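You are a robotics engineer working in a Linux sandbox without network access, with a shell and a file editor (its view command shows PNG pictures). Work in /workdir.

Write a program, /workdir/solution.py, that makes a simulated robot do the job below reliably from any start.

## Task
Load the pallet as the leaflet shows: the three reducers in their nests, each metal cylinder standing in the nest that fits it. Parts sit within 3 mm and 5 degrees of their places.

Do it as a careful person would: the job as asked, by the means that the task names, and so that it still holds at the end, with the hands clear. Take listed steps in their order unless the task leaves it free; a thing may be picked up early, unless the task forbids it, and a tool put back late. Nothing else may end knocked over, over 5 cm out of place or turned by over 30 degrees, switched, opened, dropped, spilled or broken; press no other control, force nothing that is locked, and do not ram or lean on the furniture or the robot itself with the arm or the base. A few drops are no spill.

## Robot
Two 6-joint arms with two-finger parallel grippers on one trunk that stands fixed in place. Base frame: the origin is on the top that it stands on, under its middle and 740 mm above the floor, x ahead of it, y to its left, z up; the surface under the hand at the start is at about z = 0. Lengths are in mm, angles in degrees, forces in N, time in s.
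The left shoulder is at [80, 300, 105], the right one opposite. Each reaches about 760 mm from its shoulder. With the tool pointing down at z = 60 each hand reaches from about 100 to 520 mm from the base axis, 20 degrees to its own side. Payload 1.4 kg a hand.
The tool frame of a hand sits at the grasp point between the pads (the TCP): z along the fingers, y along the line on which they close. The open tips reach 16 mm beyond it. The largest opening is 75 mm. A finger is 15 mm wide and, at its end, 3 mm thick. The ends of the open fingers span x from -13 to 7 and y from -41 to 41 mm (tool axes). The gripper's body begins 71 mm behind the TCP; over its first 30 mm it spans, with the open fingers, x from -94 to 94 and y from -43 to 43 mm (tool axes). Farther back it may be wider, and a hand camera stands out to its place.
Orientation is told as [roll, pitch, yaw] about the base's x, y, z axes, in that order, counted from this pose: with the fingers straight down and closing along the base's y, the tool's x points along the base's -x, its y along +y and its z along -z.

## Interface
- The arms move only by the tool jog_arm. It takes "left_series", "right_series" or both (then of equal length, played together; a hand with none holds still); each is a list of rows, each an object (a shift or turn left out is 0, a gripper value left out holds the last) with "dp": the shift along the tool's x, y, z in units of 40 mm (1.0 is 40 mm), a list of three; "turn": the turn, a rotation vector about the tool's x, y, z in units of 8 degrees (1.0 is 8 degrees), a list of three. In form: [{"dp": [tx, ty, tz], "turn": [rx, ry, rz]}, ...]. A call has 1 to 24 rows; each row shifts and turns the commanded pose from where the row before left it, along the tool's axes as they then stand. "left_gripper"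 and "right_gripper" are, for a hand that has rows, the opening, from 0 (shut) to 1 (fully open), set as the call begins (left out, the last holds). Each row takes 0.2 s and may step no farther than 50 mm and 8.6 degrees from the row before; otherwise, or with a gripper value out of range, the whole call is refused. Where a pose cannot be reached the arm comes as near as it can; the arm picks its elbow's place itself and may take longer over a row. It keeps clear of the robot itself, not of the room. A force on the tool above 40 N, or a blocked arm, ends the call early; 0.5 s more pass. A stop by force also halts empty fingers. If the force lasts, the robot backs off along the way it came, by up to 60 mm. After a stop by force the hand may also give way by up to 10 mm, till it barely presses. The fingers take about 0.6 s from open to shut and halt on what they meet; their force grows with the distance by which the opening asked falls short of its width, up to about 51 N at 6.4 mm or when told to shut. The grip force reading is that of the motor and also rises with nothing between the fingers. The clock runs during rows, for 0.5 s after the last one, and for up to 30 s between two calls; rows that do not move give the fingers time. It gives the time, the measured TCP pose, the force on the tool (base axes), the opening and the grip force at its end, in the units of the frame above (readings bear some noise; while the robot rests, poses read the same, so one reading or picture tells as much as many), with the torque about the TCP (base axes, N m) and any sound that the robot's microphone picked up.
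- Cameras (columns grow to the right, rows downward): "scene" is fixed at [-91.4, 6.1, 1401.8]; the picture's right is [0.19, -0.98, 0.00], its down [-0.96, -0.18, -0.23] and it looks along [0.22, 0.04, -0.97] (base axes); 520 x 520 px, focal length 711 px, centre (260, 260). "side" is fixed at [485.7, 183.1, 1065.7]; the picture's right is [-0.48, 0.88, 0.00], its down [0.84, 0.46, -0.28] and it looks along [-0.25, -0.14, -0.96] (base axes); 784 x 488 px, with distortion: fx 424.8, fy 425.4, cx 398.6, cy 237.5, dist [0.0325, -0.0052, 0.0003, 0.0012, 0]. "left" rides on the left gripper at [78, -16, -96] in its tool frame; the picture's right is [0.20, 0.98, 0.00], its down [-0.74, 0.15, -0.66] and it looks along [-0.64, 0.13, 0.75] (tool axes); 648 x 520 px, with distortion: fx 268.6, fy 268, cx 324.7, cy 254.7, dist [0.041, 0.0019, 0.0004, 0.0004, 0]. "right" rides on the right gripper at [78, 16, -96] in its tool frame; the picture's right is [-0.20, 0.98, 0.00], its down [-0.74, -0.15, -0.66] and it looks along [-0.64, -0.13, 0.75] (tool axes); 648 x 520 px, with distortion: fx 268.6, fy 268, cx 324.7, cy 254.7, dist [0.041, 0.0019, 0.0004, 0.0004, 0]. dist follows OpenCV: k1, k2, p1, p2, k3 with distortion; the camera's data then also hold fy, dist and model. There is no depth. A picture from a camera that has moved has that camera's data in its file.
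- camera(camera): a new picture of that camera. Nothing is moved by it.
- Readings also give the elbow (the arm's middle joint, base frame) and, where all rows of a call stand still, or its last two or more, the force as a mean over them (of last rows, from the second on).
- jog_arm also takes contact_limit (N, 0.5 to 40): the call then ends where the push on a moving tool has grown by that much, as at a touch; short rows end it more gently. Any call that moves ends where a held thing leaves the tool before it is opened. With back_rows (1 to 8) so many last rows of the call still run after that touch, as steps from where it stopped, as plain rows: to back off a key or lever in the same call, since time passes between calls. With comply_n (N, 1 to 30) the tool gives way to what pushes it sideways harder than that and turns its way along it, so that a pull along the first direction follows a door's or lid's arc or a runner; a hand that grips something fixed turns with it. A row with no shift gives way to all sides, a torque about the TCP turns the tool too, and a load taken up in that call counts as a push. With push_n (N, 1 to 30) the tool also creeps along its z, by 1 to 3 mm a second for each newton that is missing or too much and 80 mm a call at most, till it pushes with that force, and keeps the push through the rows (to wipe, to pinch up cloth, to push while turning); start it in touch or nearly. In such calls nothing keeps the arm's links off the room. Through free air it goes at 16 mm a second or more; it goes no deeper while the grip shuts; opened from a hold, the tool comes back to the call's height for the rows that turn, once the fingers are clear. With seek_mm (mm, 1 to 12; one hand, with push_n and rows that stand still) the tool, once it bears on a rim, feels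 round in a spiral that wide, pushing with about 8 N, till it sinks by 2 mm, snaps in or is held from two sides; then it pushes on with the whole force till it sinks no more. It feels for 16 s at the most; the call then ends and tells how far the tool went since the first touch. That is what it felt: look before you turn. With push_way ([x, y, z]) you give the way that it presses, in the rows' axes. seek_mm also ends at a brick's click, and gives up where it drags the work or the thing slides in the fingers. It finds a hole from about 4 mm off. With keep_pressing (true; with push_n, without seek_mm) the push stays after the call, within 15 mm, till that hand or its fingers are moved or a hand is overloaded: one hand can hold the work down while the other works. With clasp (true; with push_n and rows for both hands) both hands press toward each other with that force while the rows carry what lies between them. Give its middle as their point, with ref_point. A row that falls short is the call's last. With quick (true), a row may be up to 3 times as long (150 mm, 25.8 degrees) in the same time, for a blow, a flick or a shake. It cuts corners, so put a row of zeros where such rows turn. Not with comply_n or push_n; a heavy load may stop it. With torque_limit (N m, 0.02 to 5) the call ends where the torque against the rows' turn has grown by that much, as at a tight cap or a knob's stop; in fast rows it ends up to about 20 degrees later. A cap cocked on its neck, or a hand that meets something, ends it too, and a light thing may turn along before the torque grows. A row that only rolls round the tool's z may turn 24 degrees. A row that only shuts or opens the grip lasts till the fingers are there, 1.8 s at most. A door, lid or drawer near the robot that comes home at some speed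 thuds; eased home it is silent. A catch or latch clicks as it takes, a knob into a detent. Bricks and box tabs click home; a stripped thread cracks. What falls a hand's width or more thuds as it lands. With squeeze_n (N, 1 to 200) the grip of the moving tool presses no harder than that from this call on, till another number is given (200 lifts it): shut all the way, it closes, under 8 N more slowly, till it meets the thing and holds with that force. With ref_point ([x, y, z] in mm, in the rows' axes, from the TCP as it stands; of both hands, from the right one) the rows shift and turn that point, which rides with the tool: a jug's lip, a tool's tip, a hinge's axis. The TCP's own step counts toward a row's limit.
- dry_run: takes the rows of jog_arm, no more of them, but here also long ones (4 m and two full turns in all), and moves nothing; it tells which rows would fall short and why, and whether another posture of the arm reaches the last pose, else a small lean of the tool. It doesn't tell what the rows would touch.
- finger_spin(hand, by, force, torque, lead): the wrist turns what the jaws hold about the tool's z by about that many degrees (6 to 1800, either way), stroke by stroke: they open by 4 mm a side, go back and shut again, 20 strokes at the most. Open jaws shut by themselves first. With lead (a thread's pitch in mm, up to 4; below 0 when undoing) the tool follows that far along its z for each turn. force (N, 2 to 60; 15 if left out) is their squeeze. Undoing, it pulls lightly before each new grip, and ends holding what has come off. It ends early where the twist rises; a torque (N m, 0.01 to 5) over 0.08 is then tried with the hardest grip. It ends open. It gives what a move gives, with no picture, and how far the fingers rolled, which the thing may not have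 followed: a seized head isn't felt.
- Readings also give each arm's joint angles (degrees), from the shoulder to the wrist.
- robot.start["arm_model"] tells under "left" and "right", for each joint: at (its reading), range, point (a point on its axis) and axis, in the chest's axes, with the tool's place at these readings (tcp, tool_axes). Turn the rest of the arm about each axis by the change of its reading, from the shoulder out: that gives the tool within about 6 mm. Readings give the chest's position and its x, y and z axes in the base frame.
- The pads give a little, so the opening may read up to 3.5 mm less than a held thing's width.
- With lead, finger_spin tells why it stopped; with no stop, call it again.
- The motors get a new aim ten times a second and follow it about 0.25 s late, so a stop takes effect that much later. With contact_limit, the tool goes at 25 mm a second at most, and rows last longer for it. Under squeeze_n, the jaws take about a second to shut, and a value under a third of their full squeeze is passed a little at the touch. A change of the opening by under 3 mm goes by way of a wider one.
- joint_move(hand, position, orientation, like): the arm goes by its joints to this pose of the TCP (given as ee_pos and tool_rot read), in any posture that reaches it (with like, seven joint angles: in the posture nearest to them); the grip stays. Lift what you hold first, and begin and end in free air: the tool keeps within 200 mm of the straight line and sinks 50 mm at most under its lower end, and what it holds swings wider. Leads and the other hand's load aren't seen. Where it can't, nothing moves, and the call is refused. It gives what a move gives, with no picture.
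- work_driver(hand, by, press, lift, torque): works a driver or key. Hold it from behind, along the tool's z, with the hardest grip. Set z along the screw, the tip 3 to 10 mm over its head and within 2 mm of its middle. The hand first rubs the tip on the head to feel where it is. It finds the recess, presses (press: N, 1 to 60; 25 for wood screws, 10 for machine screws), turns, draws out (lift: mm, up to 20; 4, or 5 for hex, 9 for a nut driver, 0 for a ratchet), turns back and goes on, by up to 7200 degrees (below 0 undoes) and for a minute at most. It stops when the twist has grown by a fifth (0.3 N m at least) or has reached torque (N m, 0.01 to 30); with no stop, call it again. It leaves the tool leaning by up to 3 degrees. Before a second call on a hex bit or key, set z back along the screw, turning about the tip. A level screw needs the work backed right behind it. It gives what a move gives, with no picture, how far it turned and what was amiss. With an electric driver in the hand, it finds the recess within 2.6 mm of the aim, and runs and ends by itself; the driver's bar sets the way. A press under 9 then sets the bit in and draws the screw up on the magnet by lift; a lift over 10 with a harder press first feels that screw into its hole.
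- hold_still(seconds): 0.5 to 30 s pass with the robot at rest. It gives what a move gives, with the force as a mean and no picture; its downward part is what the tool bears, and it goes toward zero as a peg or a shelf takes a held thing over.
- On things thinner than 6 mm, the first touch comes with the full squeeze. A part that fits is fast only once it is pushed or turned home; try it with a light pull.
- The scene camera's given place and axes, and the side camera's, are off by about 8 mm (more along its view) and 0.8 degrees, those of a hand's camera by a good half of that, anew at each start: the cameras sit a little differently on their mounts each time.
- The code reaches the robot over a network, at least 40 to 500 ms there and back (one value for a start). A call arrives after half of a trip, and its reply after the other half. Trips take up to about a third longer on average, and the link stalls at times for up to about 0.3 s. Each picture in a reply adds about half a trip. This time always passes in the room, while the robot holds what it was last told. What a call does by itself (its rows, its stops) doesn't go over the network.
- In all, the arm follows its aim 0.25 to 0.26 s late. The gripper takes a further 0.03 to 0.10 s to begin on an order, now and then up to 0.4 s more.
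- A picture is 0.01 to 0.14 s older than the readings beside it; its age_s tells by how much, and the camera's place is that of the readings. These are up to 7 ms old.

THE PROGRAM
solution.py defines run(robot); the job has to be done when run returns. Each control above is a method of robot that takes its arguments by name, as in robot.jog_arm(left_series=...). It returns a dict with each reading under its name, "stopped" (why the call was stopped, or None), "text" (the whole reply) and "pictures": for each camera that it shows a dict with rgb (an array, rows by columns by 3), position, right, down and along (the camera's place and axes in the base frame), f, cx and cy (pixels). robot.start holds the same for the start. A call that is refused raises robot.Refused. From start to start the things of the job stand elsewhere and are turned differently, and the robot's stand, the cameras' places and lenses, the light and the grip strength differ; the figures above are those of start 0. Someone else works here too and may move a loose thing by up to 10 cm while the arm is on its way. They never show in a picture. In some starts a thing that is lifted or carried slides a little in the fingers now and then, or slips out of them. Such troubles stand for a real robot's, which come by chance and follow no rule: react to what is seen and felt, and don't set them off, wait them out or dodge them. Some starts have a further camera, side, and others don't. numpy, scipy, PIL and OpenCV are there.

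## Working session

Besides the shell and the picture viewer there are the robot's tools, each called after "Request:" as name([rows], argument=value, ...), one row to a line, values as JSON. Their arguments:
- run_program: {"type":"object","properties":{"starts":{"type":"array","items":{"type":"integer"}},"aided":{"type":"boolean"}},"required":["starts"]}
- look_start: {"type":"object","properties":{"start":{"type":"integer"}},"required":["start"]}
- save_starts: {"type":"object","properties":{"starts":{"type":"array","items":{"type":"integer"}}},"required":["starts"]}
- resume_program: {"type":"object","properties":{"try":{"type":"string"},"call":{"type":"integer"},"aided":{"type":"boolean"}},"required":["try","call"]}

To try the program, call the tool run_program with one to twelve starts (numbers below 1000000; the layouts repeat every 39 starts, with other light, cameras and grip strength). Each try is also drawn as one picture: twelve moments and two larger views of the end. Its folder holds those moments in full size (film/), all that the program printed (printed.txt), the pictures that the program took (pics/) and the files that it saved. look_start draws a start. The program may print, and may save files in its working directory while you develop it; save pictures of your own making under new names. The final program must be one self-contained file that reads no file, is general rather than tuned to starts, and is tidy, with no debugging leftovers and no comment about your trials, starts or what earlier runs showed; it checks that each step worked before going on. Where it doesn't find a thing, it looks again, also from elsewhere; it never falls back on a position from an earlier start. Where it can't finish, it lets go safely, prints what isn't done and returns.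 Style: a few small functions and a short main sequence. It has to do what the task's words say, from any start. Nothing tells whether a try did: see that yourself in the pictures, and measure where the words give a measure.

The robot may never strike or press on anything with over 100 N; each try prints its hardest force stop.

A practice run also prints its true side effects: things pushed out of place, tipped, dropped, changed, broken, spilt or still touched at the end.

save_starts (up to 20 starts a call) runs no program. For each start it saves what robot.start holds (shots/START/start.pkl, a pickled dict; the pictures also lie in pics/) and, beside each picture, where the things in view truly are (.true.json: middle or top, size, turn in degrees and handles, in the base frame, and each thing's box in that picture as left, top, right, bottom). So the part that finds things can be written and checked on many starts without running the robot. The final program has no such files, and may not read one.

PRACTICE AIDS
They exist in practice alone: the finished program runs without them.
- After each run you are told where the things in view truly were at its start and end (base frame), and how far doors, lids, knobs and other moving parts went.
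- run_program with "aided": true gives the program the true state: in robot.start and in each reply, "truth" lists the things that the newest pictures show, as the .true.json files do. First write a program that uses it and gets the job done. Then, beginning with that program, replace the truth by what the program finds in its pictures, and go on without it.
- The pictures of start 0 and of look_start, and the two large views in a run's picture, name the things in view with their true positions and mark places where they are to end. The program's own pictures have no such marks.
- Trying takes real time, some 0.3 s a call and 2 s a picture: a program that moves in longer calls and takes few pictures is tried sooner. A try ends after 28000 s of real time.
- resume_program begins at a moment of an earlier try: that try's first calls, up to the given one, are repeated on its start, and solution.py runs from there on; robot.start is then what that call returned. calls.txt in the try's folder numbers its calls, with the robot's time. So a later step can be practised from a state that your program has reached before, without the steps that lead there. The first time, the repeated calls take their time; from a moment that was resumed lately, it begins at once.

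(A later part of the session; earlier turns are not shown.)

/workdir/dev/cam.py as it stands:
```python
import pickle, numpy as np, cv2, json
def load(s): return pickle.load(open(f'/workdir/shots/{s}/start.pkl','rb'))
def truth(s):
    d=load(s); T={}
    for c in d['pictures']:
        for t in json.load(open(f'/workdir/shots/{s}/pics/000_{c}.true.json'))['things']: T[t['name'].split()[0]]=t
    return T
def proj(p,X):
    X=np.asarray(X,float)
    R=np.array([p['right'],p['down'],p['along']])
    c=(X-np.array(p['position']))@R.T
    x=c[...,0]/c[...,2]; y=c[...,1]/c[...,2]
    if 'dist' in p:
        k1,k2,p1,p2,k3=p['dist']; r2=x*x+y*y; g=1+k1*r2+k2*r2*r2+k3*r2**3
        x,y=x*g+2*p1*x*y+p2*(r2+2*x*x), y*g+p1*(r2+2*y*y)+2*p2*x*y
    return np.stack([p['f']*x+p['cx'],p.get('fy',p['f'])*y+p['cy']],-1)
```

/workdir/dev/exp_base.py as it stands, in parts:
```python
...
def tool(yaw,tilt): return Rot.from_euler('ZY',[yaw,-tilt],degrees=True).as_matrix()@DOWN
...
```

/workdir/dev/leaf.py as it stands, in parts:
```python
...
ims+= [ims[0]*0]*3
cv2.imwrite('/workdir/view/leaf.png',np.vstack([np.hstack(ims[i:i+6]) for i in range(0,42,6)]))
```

```bash
cd /workdir; ls . runs/004_start0 runs/004_start0/pics | head -80; head -c 7500 runs/004_start0/printed.txt; head -5 runs/004_start0/calls.txt | cut -c1-300
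```

```text
.:
dev
pics
runs
shots
solution.py
start0
view

runs/004_start0:
calls.txt
film
film.png
log.pkl
pics
printed.txt
solution.py

runs/004_start0/pics:
000_left.json
000_left.png
000_right.json
000_right.png
000_scene.json
000_scene.png
000_side.json
000_side.png
002_left.json
002_left.png
004_left.json
004_left.png
007_left.json
007_left.png
009_left.json
009_left.png
011_left.json
011_left.png
014_left.json
014_left.png
016_left.json
016_left.png
018_left.json
018_left.png
021_left.json
021_left.png
023_left.json
023_left.png
025_left.json
025_left.png
028_left.json
028_left.png
030_left.json
030_left.png
032_left.json
032_left.png
035_right.json
035_right.png
037_right.json
037_right.png
039_right.json
039_right.png
042_right.json
042_right.png
044_right.json
044_right.png
047_right.json
047_right.png
076_scene.json
076_scene.png
left t 1.6 cmd [350. 290. 200.] err [2.9 0.  1.5] [-0.9  0.  -0.4] q [ 1.4  2.8  0.  83.4 78.8 89.4  1.2] F [2.5, -0.1, 0.0] 75.1 None []
dict_keys(['stopped', 'text', 'time', 'left_ee_pos', 'left_tool_rot', 'left_ft_force', 'left_wrist_torque', 'left_grip_width', 'left_grip_force', 'left_joint angles', 'left_elbow', 'right_ee_pos', 'right_tool_rot', 'right_ft_force', 'right_wrist_torque', 'right_grip_width', 'right_grip_force', 'right_joint angles', 'right_elbow', "left joints allow a turn about the tool's z of", 'chest position', 'chest axes', 'truth', 'pictures'])
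time: 1.6
left_ee_pos: [352.9, 290.0, 201.5]
left_tool_rot: [-0.9, -15.0, -0.2]
left_ft_force: [2.5, -0.1, 0.0]
left_wrist_torque: [-0.06, -0.01, -0.04]
left_grip_width: 75.1
left_grip_force: 0.0
left_joint angles: [1.4, 2.8, 0.0, 83.4, 78.8, 89.4, 1.2]
left_elbow: [93.0, 299.1, 369.0]
right_ee_pos: [400.6, -292.6, 122.1]
right_tool_rot: [1.3, 0.2, -0.4]
right_ft_force: [-0.4, 0.1, -0.4]
right_wrist_torque: [0.01, -0.01, -0.02]
right_grip_width: 75.1
right_grip_force: 0.1
right_joint angles: [0.5, 25.6, 0.0, 73.9, 80.8, 88.7, 0.9]
right_elbow: [194.2, -299.0, 343.0]
left joints allow a turn about the tool's z of: [120.0, -120.0]
chest position: [-0.1, -0.1, 105.0]
chest axes: [[1.0, 0.0, 0.0], [0.0, 1.0, 0.0], [0.0, 0.0, 1.0]]
dict_keys(['stopped', 'text', 'taken', 'truth', 'pictures'])
taken
left t 4.0 cmd [250. 200. 170.] err [ 8.1 -3.3 -2.1] [-1.  -0.5  0.9] q [27.3 -5.6  0.  99.3 80.4 89.2 -1.7] F [1.6, -0.5, 1.2] 75.1 None []
left t 5.6 cmd [260. 200. 120.] err [-7.5  1.2 -0.3] [1.1 3.2 0.4] q [ 27.   -8.7   0.  113.   69.1  89.2  -2.5] F [2.1, -1.7, 1.9] 75.1 None []
left t 7.1 cmd [270. 200.  70.] err [-6.2  2.1  7.5] [0.3 0.9 0.5] q [ 25.7  -8.    0.  121.9  57.   89.1  -3.7] F [-0.5, -0.8, 1.4] 75.1 None []
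left t 10.1 cmd [270. 200.  70.] err [ 6.  -6.4  6. ] [-1.7 -1.8 -2.4] q [ 23.4  -7.9   0.  122.1  55.9  95.7  40.7] F [-0.3, -0.3, 0.5] 75.1 None []
left t 15.0 cmd [270. 200.  70.] err [8.7 0.1 5.7] [-0.3 -2.3  1.7] q [ 27.9  -7.9   0.  122.2  57.2  83.2 -50.1] F [0.9, 0.1, 1.0] 75.1 None []
left t 17.4 cmd [230.  90.  70.] err [-7.1  7.9 -2.8] [ 0.8  1.7 -2.5] q [ 50.6  -4.    0.  120.9  49.8  88.7  -1.6] F [-1.2, 2.0, -1.2] 75.1 None []
left t 19.1 cmd [230.  90. 150.] err [ 3.8 -5.2 -8.3] [-1.2  0.  -0.5] q [ 50.6  -4.    0.  104.   64.1  89.2   0.3] F [-0.6, 0.7, -1.2] 75.1 None []
left t 21.5 cmd [400. 130. 130.] err [-2.7 -1.8  1.1] [-0.7 -0.3 -1.3] q [26.7 18.8  0.  80.5 65.1 89.6  0.5] F [-2.8, 1.1, -0.6] 75.1 None []
left t 23.3 cmd [440. 120.  70.] err [-13.3   1.2  -0.3] [ 0.4  2.1 -0.2] q [25.8 28.6  0.  80.5 58.1 89.6  0.6] F [-2.5, 1.3, -1.4] 75.1 None []
left t 25.0 cmd [400. 130. 130.] err [  5.5  -0.9 -10.7] [-0.3  0.6 -0.5] q [26.1 21.1  0.  80.  64.2 89.6  0.7] F [0.0, 0.6, -0.2] 75.1 None []
left t 28.2 cmd [300. 400. 130.] err [ 6.3  2.  -2.1] [-0.  -0.6  0.5] q [-23.   -1.4   0.  104.5  66.5  91.1   7.5] F [0.2, 0.5, -1.1] 75.1 None []
left t 30.2 cmd [310. 470.  70.] err [-2.4  1.6  9.1] [0.9 0.4 1. ] q [-34.    7.4   0.  106.3  56.2  90.4  -3.1] F [1.0, 0.2, 0.8] 75.1 None []
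left t 32.2 cmd [300. 400. 150.] err [ 4.   2.1 -9. ] [-0.6 -0.1 -1.2] q [-23.4  -1.1   0.  101.1  70.1  90.3   5.5] F [-0.8, 1.0, -1.0] 75.1 None []
right t 34.2 cmd [ 350. -290.  200.] err [-0.6  1.3  0.7] [1.1 0.8 0.7] q [ 1.6  2.7  0.  83.6 79.5 89.2  1.2] F [1.3, -0.4, 2.1] 75.1 None []
right t 36.3 cmd [ 350. -200.  150.] err [-2.7 -0.4  8.1] [ 0.8 -0.  -1. ] q [18.7  7.6  0.  88.1 74.1 89.1 -0.3] F [0.9, 0.2, 1.8] 75.1 None []
right t 38.1 cmd [ 385. -125.  120.] err [-12.7  -5.4   0.4] [ 0.1  1.7 -0.9] q [28.1 20.2  0.  80.9 70.3 89.  -0.9] F [-2.1, -1.8, -1.2] 75.1 None []
right t 40.3 cmd [ 240. -150.  140.] err [5.1 8.2 0.6] [ 1.6 -0.4  0.8] q [ 39.9  -7.    0.  106.7  69.   88.9  -0.7] F [1.2, 0.5, 0.9] 75.1 None []
right t 42.2 cmd [ 170. -230.  130.] err [4.7 9.1 4.1] [ 1.9 -1.1  0.1] q [ 33.6 -30.8   0.  124.   74.9  88.8  -1.2] F [0.3, 0.5, 0.6] 75.1 None []
right t 45.4 cmd [ 250. -350.  200.] err [ 2.7  3.  -3.1] [ 0.3 -1.4  1.6] q [-14.5 -14.2   0.   99.4  83.5  90.    3.9] F [-1.3, 1.2, -1.8] 75.1 None []
right t 46.8 cmd [ 251. -350.  200.] err [ 0.1  3.9 -2.5] [ 0.5 -1.   1.2] q [-14.6 -14.1   0.   99.2  84.   90.    4.3] F [-1.2, 0.8, -1.9] 75.1 None []
right t 47.7 cmd [ 252. -350.  200.] err [ 0.   3.6 -2.9] [ 0.5 -0.9  1. ] q [-14.6 -13.9   0.   99.1  84.   90.    4.4] F [-1.3, 1.1, -3.6] 75.1 None []
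right t 48.7 cmd [ 253. -350.  200.] err [-0.8  3.5 -3.1] [ 0.5 -0.8  1. ] q [-14.6 -13.8   0.   99.1  84.   90.    4.5] F [-0.6, 0.0, -1.6] 75.1 None []
right t 49.6 cmd [ 254. -350.  200.] err [-0.6  3.1 -2.8] [ 0.5 -0.8  0.9] q [-14.6 -13.5   0.   98.8  84.1  90.    4.5] F [-1.7, -1.0, -2.6] 75.1 None []
right t 50.6 cmd [ 255. -350.  200.] err [-0.7  3.2 -2.7] [ 0.6 -0.7  0.9] q [-14.5 -13.2   0.   98.6  84.1  90.    4.6] F [-1.7, -0.3, -1.9] 75.1 None []
right t 51.6 cmd [ 256. -350.  200.] err [-0.8  2.8 -2.7] [ 0.6 -0.6  0.9] q [-14.6 -13.    0.   98.5  84.1  90.    4.6] F [-1.4, 0.8, -1.5] 75.1 None []
right t 52.6 cmd [ 257. -350.  200.] err [-1.6  2.9 -2.8] [ 0.6 -0.6  0.9] q [-14.5 -12.9   0.   98.4  84.1  90.    4.6] F [-2.0, 0.6, -1.6] 75.1 None []
right t 53.6 cmd [ 258. -350.  200.] err [-1.6  3.3 -2.9] [ 0.6 -0.5  0.8] q [-14.4 -12.7   0.   98.2  84.1  90.    4.7] F [-1.1, 0.5, -2.9] 75.1 None []
right t 54.6 cmd [ 258. -350.  199.] err [-1.4  3.2 -1.8] [ 0.7 -0.6  0.9] q [-14.4 -12.6   0.   98.2  84.1  90.    4.8] F [-0.9, -0.2, -0.9] 75.1 None []
right t 55.5 cmd [ 258. -350.  198.] err [-1.4  3.1 -0.8] [ 0.7 -0.6  0.9] q [-14.5 -12.6   0.   98.2  84.1  90.    4.8] F [-0.8, 0.7, -1.3] 75.1 None []
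right t 56.5 cmd [ 258. -350.  197.] err [-1.4  3.1  0.1] [ 0.6 -0.6  0.8] q [-14.5 -12.6   0.   98.2  84.   90.    4.8] F [-0.4, 0.4, 0.1] 75.1 None []
right t 57.4 cmd [ 258. -350.  196.] err [-1.4  3.1  1.1] [ 0.6 -0.6  0.8] q [-14.5 -12.6   0.   98.2  84.   90.    4.8] F [-0.2, 0.5, -0.2] 75.1 None []
right t 58.4 cmd [ 258. -350.  195.] err [-1.4  3.   2.1] [ 0.6 -0.6  0.7] q [-14.5 -12.6   0.   98.2  84.   90.    4.8] F [-1.1, 0.9, 1.9] 75.1 None []
right t 59.4 cmd [ 258. -350.  194.] err [-1.5  2.4  3.1] [ 0.6 -0.6  0.7] q [-14.6 -12.6   0.   98.2  84.   90.    4.8] F [-0.5, 0.5, -0.2] 75.1 None []
right t 60.3 cmd [ 258. -350.  193.] err [-1.6  2.3  4. ] [ 0.6 -0.5  0.6] q [-14.6 -12.6   0.   98.2  84.   90.    4.8] F [-0.1, 0.2, 1.1] 75.1 None []
right t 61.3 cmd [ 258. -350.  192.] err [-1.6  2.3  4.9] [ 0.6 -0.5  0.6] q [-14.6 -12.6   0.   98.3  84.   90.    4.8] F [0.7, 0.5, 0.2] 75.1 None []
right t 62.3 cmd [ 258. -349.  192.] err [-1.5  1.7  4.8] [ 0.6 -0.5  0.7] q [-14.5 -12.6   0.   98.3  84.   90.    4.8] F [0.6, -0.7, 1.3] 75.1 None []
right t 63.3 cmd [ 258. -348.  192.] err [-1.4  1.5  4.4] [ 0.8 -0.5  0.7] q [-14.3 -12.6   0.   98.4  84.   90.    5. ] F [-0.6, -1.3, 0.9] 75.1 None []
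right t 64.2 cmd [ 258. -347.  192.] err [-1.4  1.8  4.2] [ 0.8 -0.5  0.5] q [-14.1 -12.6   0.   98.4  84.   90.    5.5] F [0.8, -0.7, 0.9] 75.1 None []
right t 65.2 cmd [ 258. -346.  192.] err [-1.4  0.8  4.1] [ 0.8 -0.5  0.5] q [-14.1 -12.6   0.   98.4  84.   90.1   5.5] F [0.6, -0.8, -0.4] 75.1 None []
right t 66.2 cmd [ 258. -345.  192.] err [-1.3  1.   3.8] [ 0.9 -0.4  0.5] q [-13.9 -12.6   0.   98.5  84.   90.1   5.8] F [0.7, 0.3, 1.4] 75.1 None []
right t 67.2 cmd [ 258. -344.  192.] err [-0.9  1.   4. ] [ 0.9 -0.4  0.5] q [-13.5 -12.6   0.   91 1.6 s jog_arm
2 1.9 s camera
3 4.0 s jog_arm
4 4.3 s camera
5 5.6 s jog_arm
```

```bash
cd /workdir; cat > dev/m.py <<'E'
import sys,cv2,numpy as np
# usage: m.py out cols scale files...
out,cols,sc=sys.argv[1],int(sys.argv[2]),float(sys.argv[3])
ims=[]
for f in sys.argv[4:]:
    im=cv2.imread(f); im=cv2.resize(im,None,fx=sc,fy=sc,interpolation=cv2.INTER_AREA if sc<1 else cv2.INTER_CUBIC)
    cv2.putText(im,f.split('/')[-1][:-4],(4,16),0,.5,(0,255,255),1); ims.append(im)
H=max(i.shape[0] for i in ims);W=max(i.shape[1] for i in ims)
ims=[cv2.copyMakeBorder(i,0,H-i.shape[0],0,W-i.shape[1],0) for i in ims]
while len(ims)%cols: ims.append(ims[0]*0)
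cv2.imwrite('/workdir/view/'+out+'.png',np.vstack([np.hstack(ims[i:i+cols]) for i in range(0,len(ims),cols)]))
E
cd runs/004_start0/pics; python3 /workdir/dev/m.py a 3 1 004_left.png 007_left.png 009_left.png 016_left.png 023_left.png 030_left.png 039_right.png 042_right.png 044_right.png
```

```text
(no output)
```

View /workdir/view/a.png

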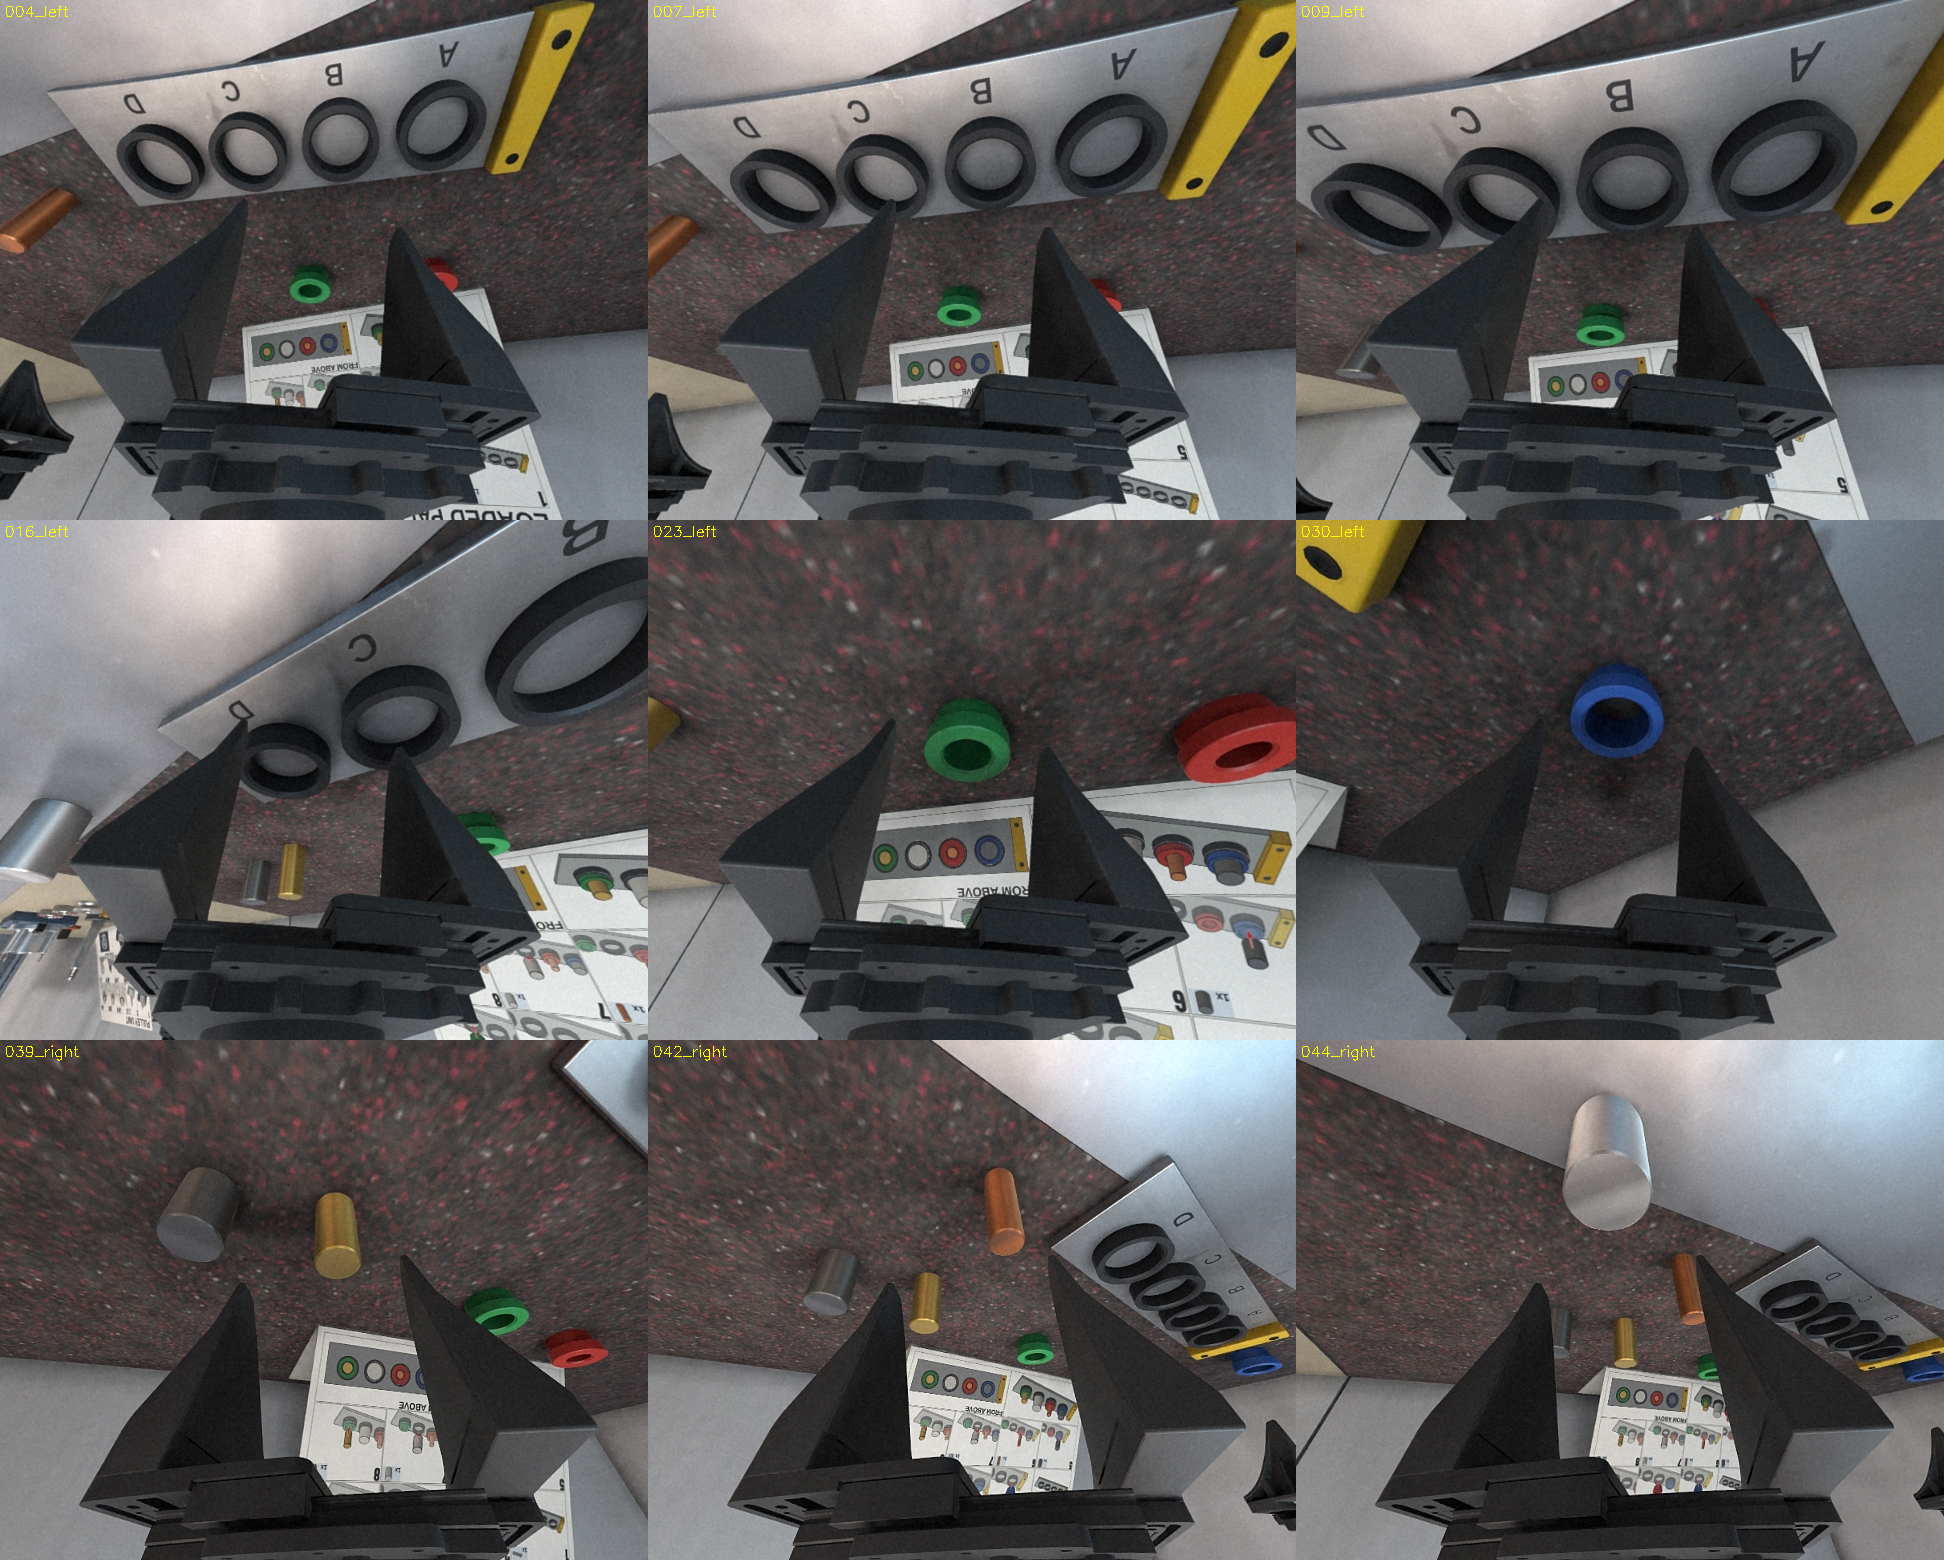

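```bash
cd /workdir; python3 -c "
import cv2,numpy as np
P='runs/004_start0/pics/'
def c(f,x,y,w,h,s): 
    im=cv2.imread(P+f)[y:y+h,x:x+w]; im=(255*(im/255.)**.7).astype(np.uint8); return cv2.resize(im,None,fx=s,fy=s,interpolation=cv2.INTER_CUBIC)[::-1,::-1]
a=c('016_left.png',328,20,320,240,3);b=c('009_left.png',328,20,320,240,3)
d=c('023_left.png',488,150,160,120,4);e=c('030_left.png',240,130,160,120,4);f=c('039_right.png',130,115,160,120,4)
cv2.imwrite('view/a.png',np.vstack([np.hstack([a,b]),np.hstack([d,e,f])]))
"
```

```text
(no output)
```

View /workdir/view/a.png

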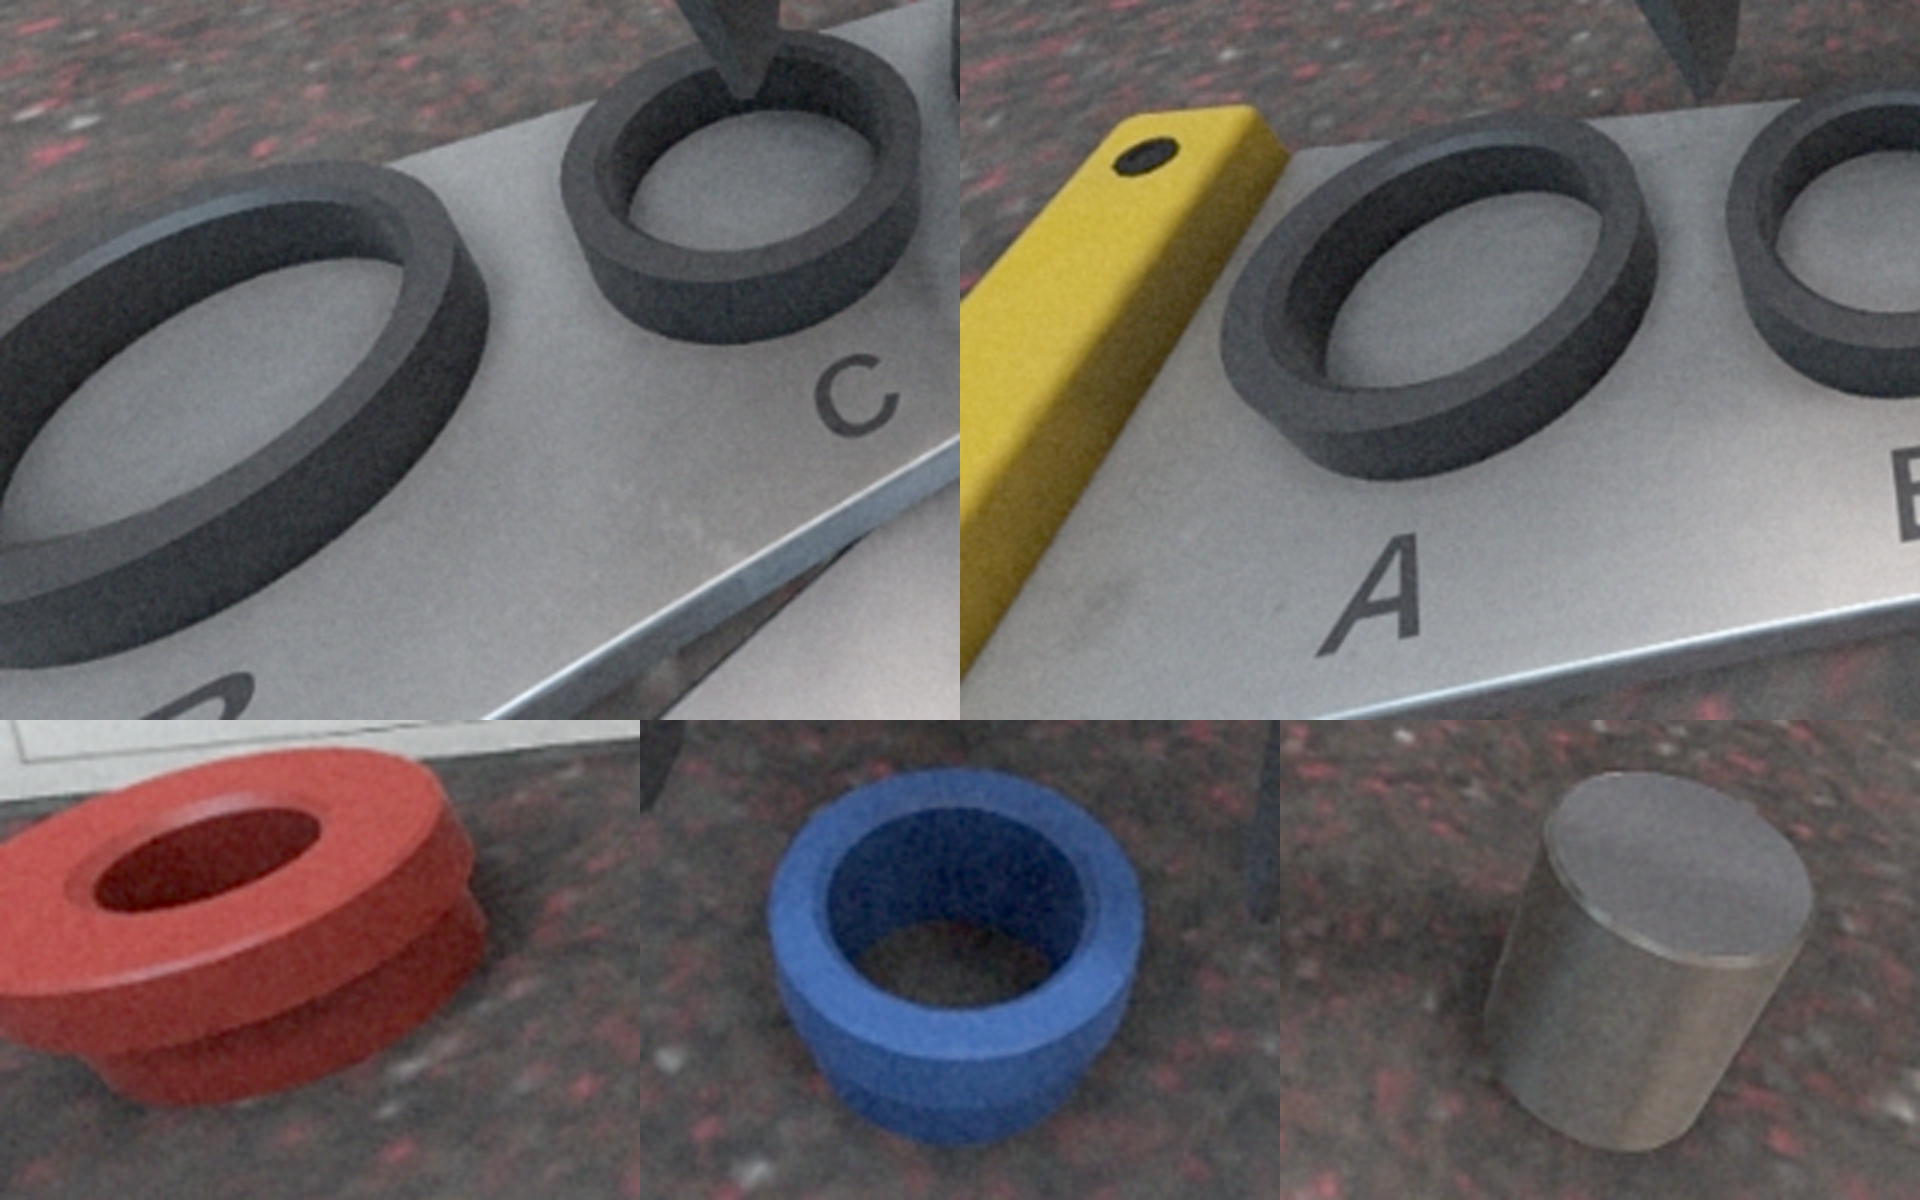

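```bash
cd /workdir
cat > dev/geo.py <<'E'
import numpy as np, cv2, pickle
from scipy.spatial.transform import Rotation as Rot
from scipy.optimize import least_squares
from scipy.ndimage import map_coordinates
from cam import proj
def pose(R,p):
    T=np.eye(4);T[:3,:3]=R;T[:3,3]=p;return T
def campose(p): return pose(Rot.from_matrix(np.array([p['right'],p['down'],p['along']]).T).as_matrix(),p['position'])
def delta(v): return pose(Rot.from_rotvec(v[3:]).as_matrix(),v[:3])
def pj(pic,T,X): return proj({**pic,'position':T[:3,3],'right':T[:3,0],'down':T[:3,1],'along':T[:3,2]},X)
def blocked(X,D,tubes,lo=0,hi=1):
    t=np.array(tubes,float)[:,:,None]
    cx,cy,ri,ro,z0,z1=t.transpose(1,0,2)
    dz=np.where(abs(D[:,2])<1e-6,1e-6,D[:,2])
    a,b=(z0-X[:,2])/dz,(z1-X[:,2])/dz
    t0=np.maximum(np.minimum(a,b),lo);t1=np.minimum(np.maximum(a,b),hi)
    x,y=X[:,0]-cx,X[:,1]-cy
    r=lambda s:np.hypot(x+s*D[:,0],y+s*D[:,1])
    tm=np.clip(-(x*D[:,0]+y*D[:,1])/(D[:,0]**2+D[:,1]**2+1e-9),t0,t1)
    return ((t0<t1)&(r(tm)<ro)&(np.maximum(r(t0),r(t1))>ri)).any(0)
A=np.linspace(0,2*np.pi,60,endpoint=False);U=np.c_[np.cos(A),np.sin(A),0*A];TA=np.c_[-np.sin(A),np.cos(A),0*A];Z=np.array([0,0,1.])
names='x0 pitch y0 ro ri zp zt ch xa xb yw bx0 bx1 by'.split()
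g0=np.array([-118,75,10,32.5,25.5,8,23,2,-192.5,192.5,55,-192.5,-165,55.])
def model(g):
    x0,pitch,y0,ro,ri,zp,zt,ch,xa,xb,yw,bx0,bx1,by=g
    X=[];T=[];E=[];tubes=[];K=[]
    for i in range(4):
        c=np.array([x0+pitch*i,y0,0])
        tubes+=[(c[0],c[1],ri,ro,zp,zt-ch),(c[0],c[1],ri+ch,ro,zt-ch,zt)]
        for k,(r,z,er,ez) in enumerate(((ro,zp,1,-1),(ro,zt,1,1),(ri,zp,-1,-1),(ri,zt-ch,-1,1),(ri+ch,zt,-1,1))):
            X.append(c+r*U+z*Z);T.append(TA);E.append(er*U+ez*Z);K+= [k]*len(A)
    def line(a,b,e,n,k):
        a=np.array(a);b=np.array(b);s=np.linspace(.05,.95,n)[:,None]
        X.append(a+s*(b-a));T.append(np.tile((b-a)/np.linalg.norm(b-a),(n,1)));E.append(np.tile(e,(n,1)));K.extend([k]*n)
    for s in(-1,1): line([bx1,s*yw,zp],[xb,s*yw,zp],[0,s,1],60,5)
    line([xb,-yw,zp],[xb,yw,zp],[1,0,1],20,5)
    line([bx1,-by,zp],[bx1,by,zp],[1,0,-1],20,6)
    line([bx0,-by,32],[bx0,by,32],[-1,0,1],20,7)
    line([bx1,-by,32],[bx1,by,32],[1,0,1],20,8)
    return np.vstack(X),np.vstack(T),np.vstack(E).astype(float),np.array(K),tubes
def fingermask(side):
    m=np.zeros((520,648),np.uint8)
    P=np.array([[250,190],[255,230],[222,395],[325,368],[375,368],[383,225],[402,218],[550,410],[500,520],[140,520],[62,340]])
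    if side=='right':P[:,0]=648-P[:,0]
    cv2.fillPoly(m,[P],1);return cv2.dilate(m,np.ones((15,15)))
def matches(pic,Tc,g,rad,mask):
    X,T,E,K,tubes=model(g);C=Tc[:3,3]
    Xe=X+.05*E;D=C-Xe
    ok=~blocked(Xe,D,tubes)
    ring=K<5
    ok&=~ring|~blocked(Xe,D,tubes,-1,1)
    V=D/np.linalg.norm(D,axis=1)[:,None]
    h=E.copy();h[:,2]=0;fh=(h*D).sum(1)>0
    ok&=ring|np.where(K==6,fh,~fh)
    ok&=((X-C)@Tc[:3,2]>20)
    u=pj(pic,Tc,X);t=pj(pic,Tc,X+.1*T)-u;t/=np.linalg.norm(t,axis=1)[:,None];n=np.c_[-t[:,1],t[:,0]]
    n*=np.sign(((pj(pic,Tc,X+.1*E)-u)*n).sum(1))[:,None]
    H,W=mask.shape
    ok&=(u[:,0]>4)&(u[:,0]<W-5)&(u[:,1]>4)&(u[:,1]<H-5)
    i=np.nonzero(ok)[0];i=i[mask[u[i,1].astype(int),u[i,0].astype(int)]==0]
    s=np.arange(-rad-.5,rad+.6,.5)
    P=u[i,None,None]+s[None,:,None,None]*n[i,None,None]+np.array([-1,0,1])[None,None,:,None]*t[i,None,None]
    im=pic['f32']
    S=np.stack([map_coordinates(im[...,c],[P[...,1]-OFF,P[...,0]-OFF],order=1,mode='nearest') for c in range(3)],-1).mean(2)
    G=S[:,2:]-S[:,:-2];s=s[1:-1]
    g_=np.where((K[i]<5)[:,None],G.mean(-1),np.where((K[i]==5)[:,None],-G.mean(-1),-(G[...,0]+G[...,1]-2*G[...,2])/2))
    j=np.argmax(g_*np.exp(-.5*(s/rad)**2),1);j=np.clip(j,1,len(s)-2);a=np.arange(len(i))
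    l,m,r=g_[a,j-1],g_[a,j],g_[a,j+1]
    d=s[j]+.5*np.clip(.5*(l-r)/np.minimum(l-2*m+r,-1e-6),-1,1)
    k=m>6
    return i[k],(u[i]+d[:,None]*n[i])[k],n[i][k],K[i][k]
OFF=0.0
def fitpose(pic,Tc,g,mask,rads=(16,16,10,10,6,4,3,2)):
    X=model(g)[0]
    for rad in rads:
        i,u,n,K=matches(pic,Tc,g,rad,mask)
        f=lambda v:np.r_[((pj(pic,Tc@delta(v),X[i])-u)*n).sum(1),v[:3]/10*rad/3,v[3:]/.05*rad/3]
        r=least_squares(f,np.zeros(6),loss='cauchy',f_scale=max(.4,rad/5),x_scale=[1,1,1,.005,.005,.005])
        Tc=Tc@delta(r.x)
    return Tc,r.fun[:-6],r.jac.T@r.jac
def coarse(pic,Tc,g,mask):
    X,T,E,K,tubes=model(g);C=Tc[:3,3];Xe=X+.05*E
    ok=(K<5)&~blocked(Xe,C-Xe,tubes,-1,1)&((X-C)@Tc[:3,2]>20)
    X,T,E=X[ok],T[ok],E[ok]
    im=cv2.GaussianBlur(np.log(pic['f32'].mean(2)+20),(0,0),3)*1.;gx=cv2.Sobel(im,-1,1,0)*(1-mask);gy=cv2.Sobel(im,-1,0,1)*(1-mask)
    best=(-1e9,None)
    for rz in np.radians([-6,-3,0,3,6]):
      for rx in np.radians(np.arange(-9,9.1,1)):
        for ry in np.radians(np.arange(-9,9.1,1)):
            Q=Tc@delta(np.r_[0,0,0,rx,ry,rz]);u=pj(pic,Q,X)
            if rx==np.radians(-9) and ry==rx:
                t=pj(pic,Q,X+.1*T)-u;t/=np.linalg.norm(t,axis=1)[:,None];n=np.c_[-t[:,1],t[:,0]];n*=np.sign(((pj(pic,Q,X+.1*E)-u)*n).sum(1))[:,None]
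            k=(u[:,0]>0)&(u[:,0]<647)&(u[:,1]>0)&(u[:,1]<519);a=u[k].astype(int)
            sc=np.clip(gx[a[:,1],a[:,0]]*n[k,0]+gy[a[:,1],a[:,0]]*n[k,1],-.3,.3).sum()
            if sc>best[0]:best=(sc,Q)
    return best[1]
def prep(pic): pic['f32']=cv2.GaussianBlur(pic['rgb'].astype(np.float32),(0,0),.7)
def draw(pic,Tc,g,mask,sc=2):
    im=cv2.resize(pic['rgb'][:,:,::-1],None,fx=sc,fy=sc,interpolation=cv2.INTER_CUBIC);i,u,n,K=matches(pic,Tc,g,3,mask)
    for p in pj(pic,Tc,model(g)[0][i]): cv2.circle(im,(int((p[0]+.5)*sc),int((p[1]+.5)*sc)),1,(0,255,0),-1)
    return im
def bundle(items,g,free,iters=3,rads=(4,3,2)):
    for rad in rads:
        M=[matches(p,T,g,rad,m) for p,T,m in items]
        def f(v):
            h=g.copy();h[free]+=v[:len(free)];X=model(h)[0];w=v[len(free):].reshape(-1,6)
            return np.concatenate([((pj(p,T@delta(w[k]),X[M[k][0]])-M[k][1])*M[k][2]).sum(1) for k,(p,T,m) in enumerate(items)])
        r=least_squares(f,np.zeros(len(free)+6*len(items)),loss='cauchy',f_scale=.5,x_scale='jac',max_nfev=15)
        g=g.copy();g[free]+=r.x[:len(free)];w=r.x[len(free):].reshape(-1,6)
        items=[(p,T@delta(w[k]),m) for k,(p,T,m) in enumerate(items)]
        K=np.concatenate([m[3] for m in M])
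        print(dict(zip(names,np.round(g,2).tolist())),[(k,round(np.median(abs(r.fun[K==k])),2)) for k in range(9) if (K==k).any()])
    return items,g
if __name__=='__main__':
    L=pickle.load(open('/workdir/runs/004_start0/log.pkl','rb'))
    P=pose(Rot.from_euler('z',-101,degrees=True).as_matrix(),[266,174,0]);items=[]
    for e in L[1:8]:
        pic=e['pic'];prep(pic);m=fingermask(e['side']);T0=np.linalg.inv(P)@campose(pic)
        T=coarse(pic,T0,g0,m);T,r,_=fitpose(pic,T,g0,m);items.append((pic,T,m));print(len(r),np.median(abs(r)))
    items,g=bundle(items,g0,[0,1,2,3,4,6,7,10,12],rads=(8,6,4,3,2))
    ims=[draw(p,T,g,m,1) for p,T,m in items[:6]]
    cv2.imwrite('/workdir/view/a.png',np.vstack([np.hstack(ims[:3]),np.hstack(ims[3:])]))
E
cd dev; time python3 geo.py
```

```text
472 0.796988804641187
381 0.7978839353808509
307 0.774827566365782
206 0.8462322235641864
224 0.3928552592606492
185 0.43895973725334453
256 0.6225420629656973
{'x0': -112.93, 'pitch': 74.21, 'y0': 6.03, 'ro': 29.74, 'ri': 22.89, 'zp': 8.0, 'zt': 24.02, 'ch': 1.79, 'xa': -192.5, 'xb': 192.5, 'yw': 47.65, 'bx0': -192.5, 'bx1': -159.0, 'by': 55.0} [(0, np.float64(0.09)), (1, np.float64(0.17)), (2, np.float64(0.1)), (3, np.float64(0.11)), (4, np.float64(0.2)), (5, np.float64(0.13)), (6, np.float64(0.09)), (7, np.float64(21.84))]
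{'x0': -109.7, 'pitch': 73.94, 'y0': 7.17, 'ro': 29.69, 'ri': 22.9, 'zp': 8.0, 'zt': 24.05, 'ch': 1.85, 'xa': -192.5, 'xb': 192.5, 'yw': 48.59, 'bx0': -192.5, 'bx1': -155.87, 'by': 55.0} [(0, np.float64(0.07)), (1, np.float64(0.09)), (2, np.float64(0.07)), (3, np.float64(0.09)), (4, np.float64(0.1)), (5, np.float64(0.13)), (6, np.float64(0.1)), (7, np.float64(1.74))]
{'x0': -111.05, 'pitch': 74.29, 'y0': 7.28, 'ro': 29.83, 'ri': 23.0, 'zp': 8.0, 'zt': 24.12, 'ch': 1.86, 'xa': -192.5, 'xb': 192.5, 'yw': 48.89, 'bx0': -192.5, 'bx1': -157.44, 'by': 55.0} [(0, np.float64(0.06)), (1, np.float64(0.08)), (2, np.float64(0.06)), (3, np.float64(0.08)), (4, np.float64(0.07)), (5, np.float64(0.11)), (6, np.float64(0.1)), (7, np.float64(0.52))]
{'x0': -110.86, 'pitch': 74.28, 'y0': 7.28, 'ro': 29.83, 'ri': 23.0, 'zp': 8.0, 'zt': 24.12, 'ch': 1.86, 'xa': -192.5, 'xb': 192.5, 'yw': 48.89, 'bx0': -192.5, 'bx1': -157.24, 'by': 55.0} [(0, np.float64(0.06)), (1, np.float64(0.08)), (2, np.float64(0.06)), (3, np.float64(0.08)), (4, np.float64(0.07)), (5, np.float64(0.11)), (6, np.float64(0.1)), (7, np.float64(0.76))]
{'x0': -110.94, 'pitch': 74.26, 'y0': 7.28, 'ro': 29.82, 'ri': 22.99, 'zp': 8.0, 'zt': 24.12, 'ch': 1.86, 'xa': -192.5, 'xb': 192.5, 'yw': 48.88, 'bx0': -192.5, 'bx1': -157.31, 'by': 55.0} [(0, np.float64(0.06)), (1, np.float64(0.08)), (2, np.float64(0.06)), (3, np.float64(0.08)), (4, np.float64(0.07)), (5, np.float64(0.11)), (6, np.float64(0.1)), (7, np.float64(0.69))]
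real	0m7.196s
user	0m9.841s
sys	0m0.295s
```

```bash
cd /workdir/dev; cat > geo2.py <<'E'
import geo
from geo import *
L=pickle.load(open('/workdir/runs/004_start0/log.pkl','rb'))
P=pose(Rot.from_euler('z',-101,degrees=True).as_matrix(),[266,174,0])
g1=np.array([-124,83,8,33.4,25.75,8,26,2,-192.5,192.5,54.7,-192.5,-170,55.])
g1[0]+=22;g1[9]=192.5
g1[0]=192.5-(192.5+110.94)*1.119;g1[12]=192.5-(192.5+157.3)*1.119;g1[11]=g1[12]-28
print(g1)
g1[[0,9,11,12]]+=30
items=[]
for e in L[1:8]+L[17:19]:
    pic=e['pic'];prep(pic);m=fingermask(e['side']);T0=np.linalg.inv(P)@campose(pic)
    T=coarse(pic,T0,g1,m);T,r,_=fitpose(pic,T,g1,m);items.append((pic,T,m));print(len(r),np.median(abs(r)))
items,g=bundle(items,g1,[1,2,3,4,6,7,9,11,12],rads=(12,6,4,3,2))
ims=[draw(p,T,g,m,1) for p,T,m in [items[i] for i in (0,2,3,4,7,8)]]
cv2.imwrite('/workdir/view/a.png',np.vstack([np.hstack(ims[:3]),np.hstack(ims[3:])]))
E
python3 geo2.py | tail -12 | cut -c1-420 | tail -n 12 | sed -n '1,7p;12p'
```

```text
390 0.09192038755569772
269 0.08028155788648839
322 0.10901579247643679
253 0.10015239580085926
335 0.08339862874347087
269 0.13405725110715
142 0.3304789649833717
{'x0': -117.05, 'pitch': 83.05, 'y0': 8.2, 'ro': 33.35, 'ri': 25.7, 'zp': 8.0, 'zt': 26.02, 'ch': 2.09, 'xa': -192.5, 'xb': 221.96, 'yw': 54.7, 'bx0': -168.25, 'bx1': -168.91, 'by': 55.0} [(0, np.float64(0.07)), (1, np.float64(0.08)), (2, np.float64(0.06)), (3, np.float64(0.08)), (4, np.float64(0.18)), (5, np.float64(0.11)), (6, np.float64(0.1)), (7, np.float64(0.54))]
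```

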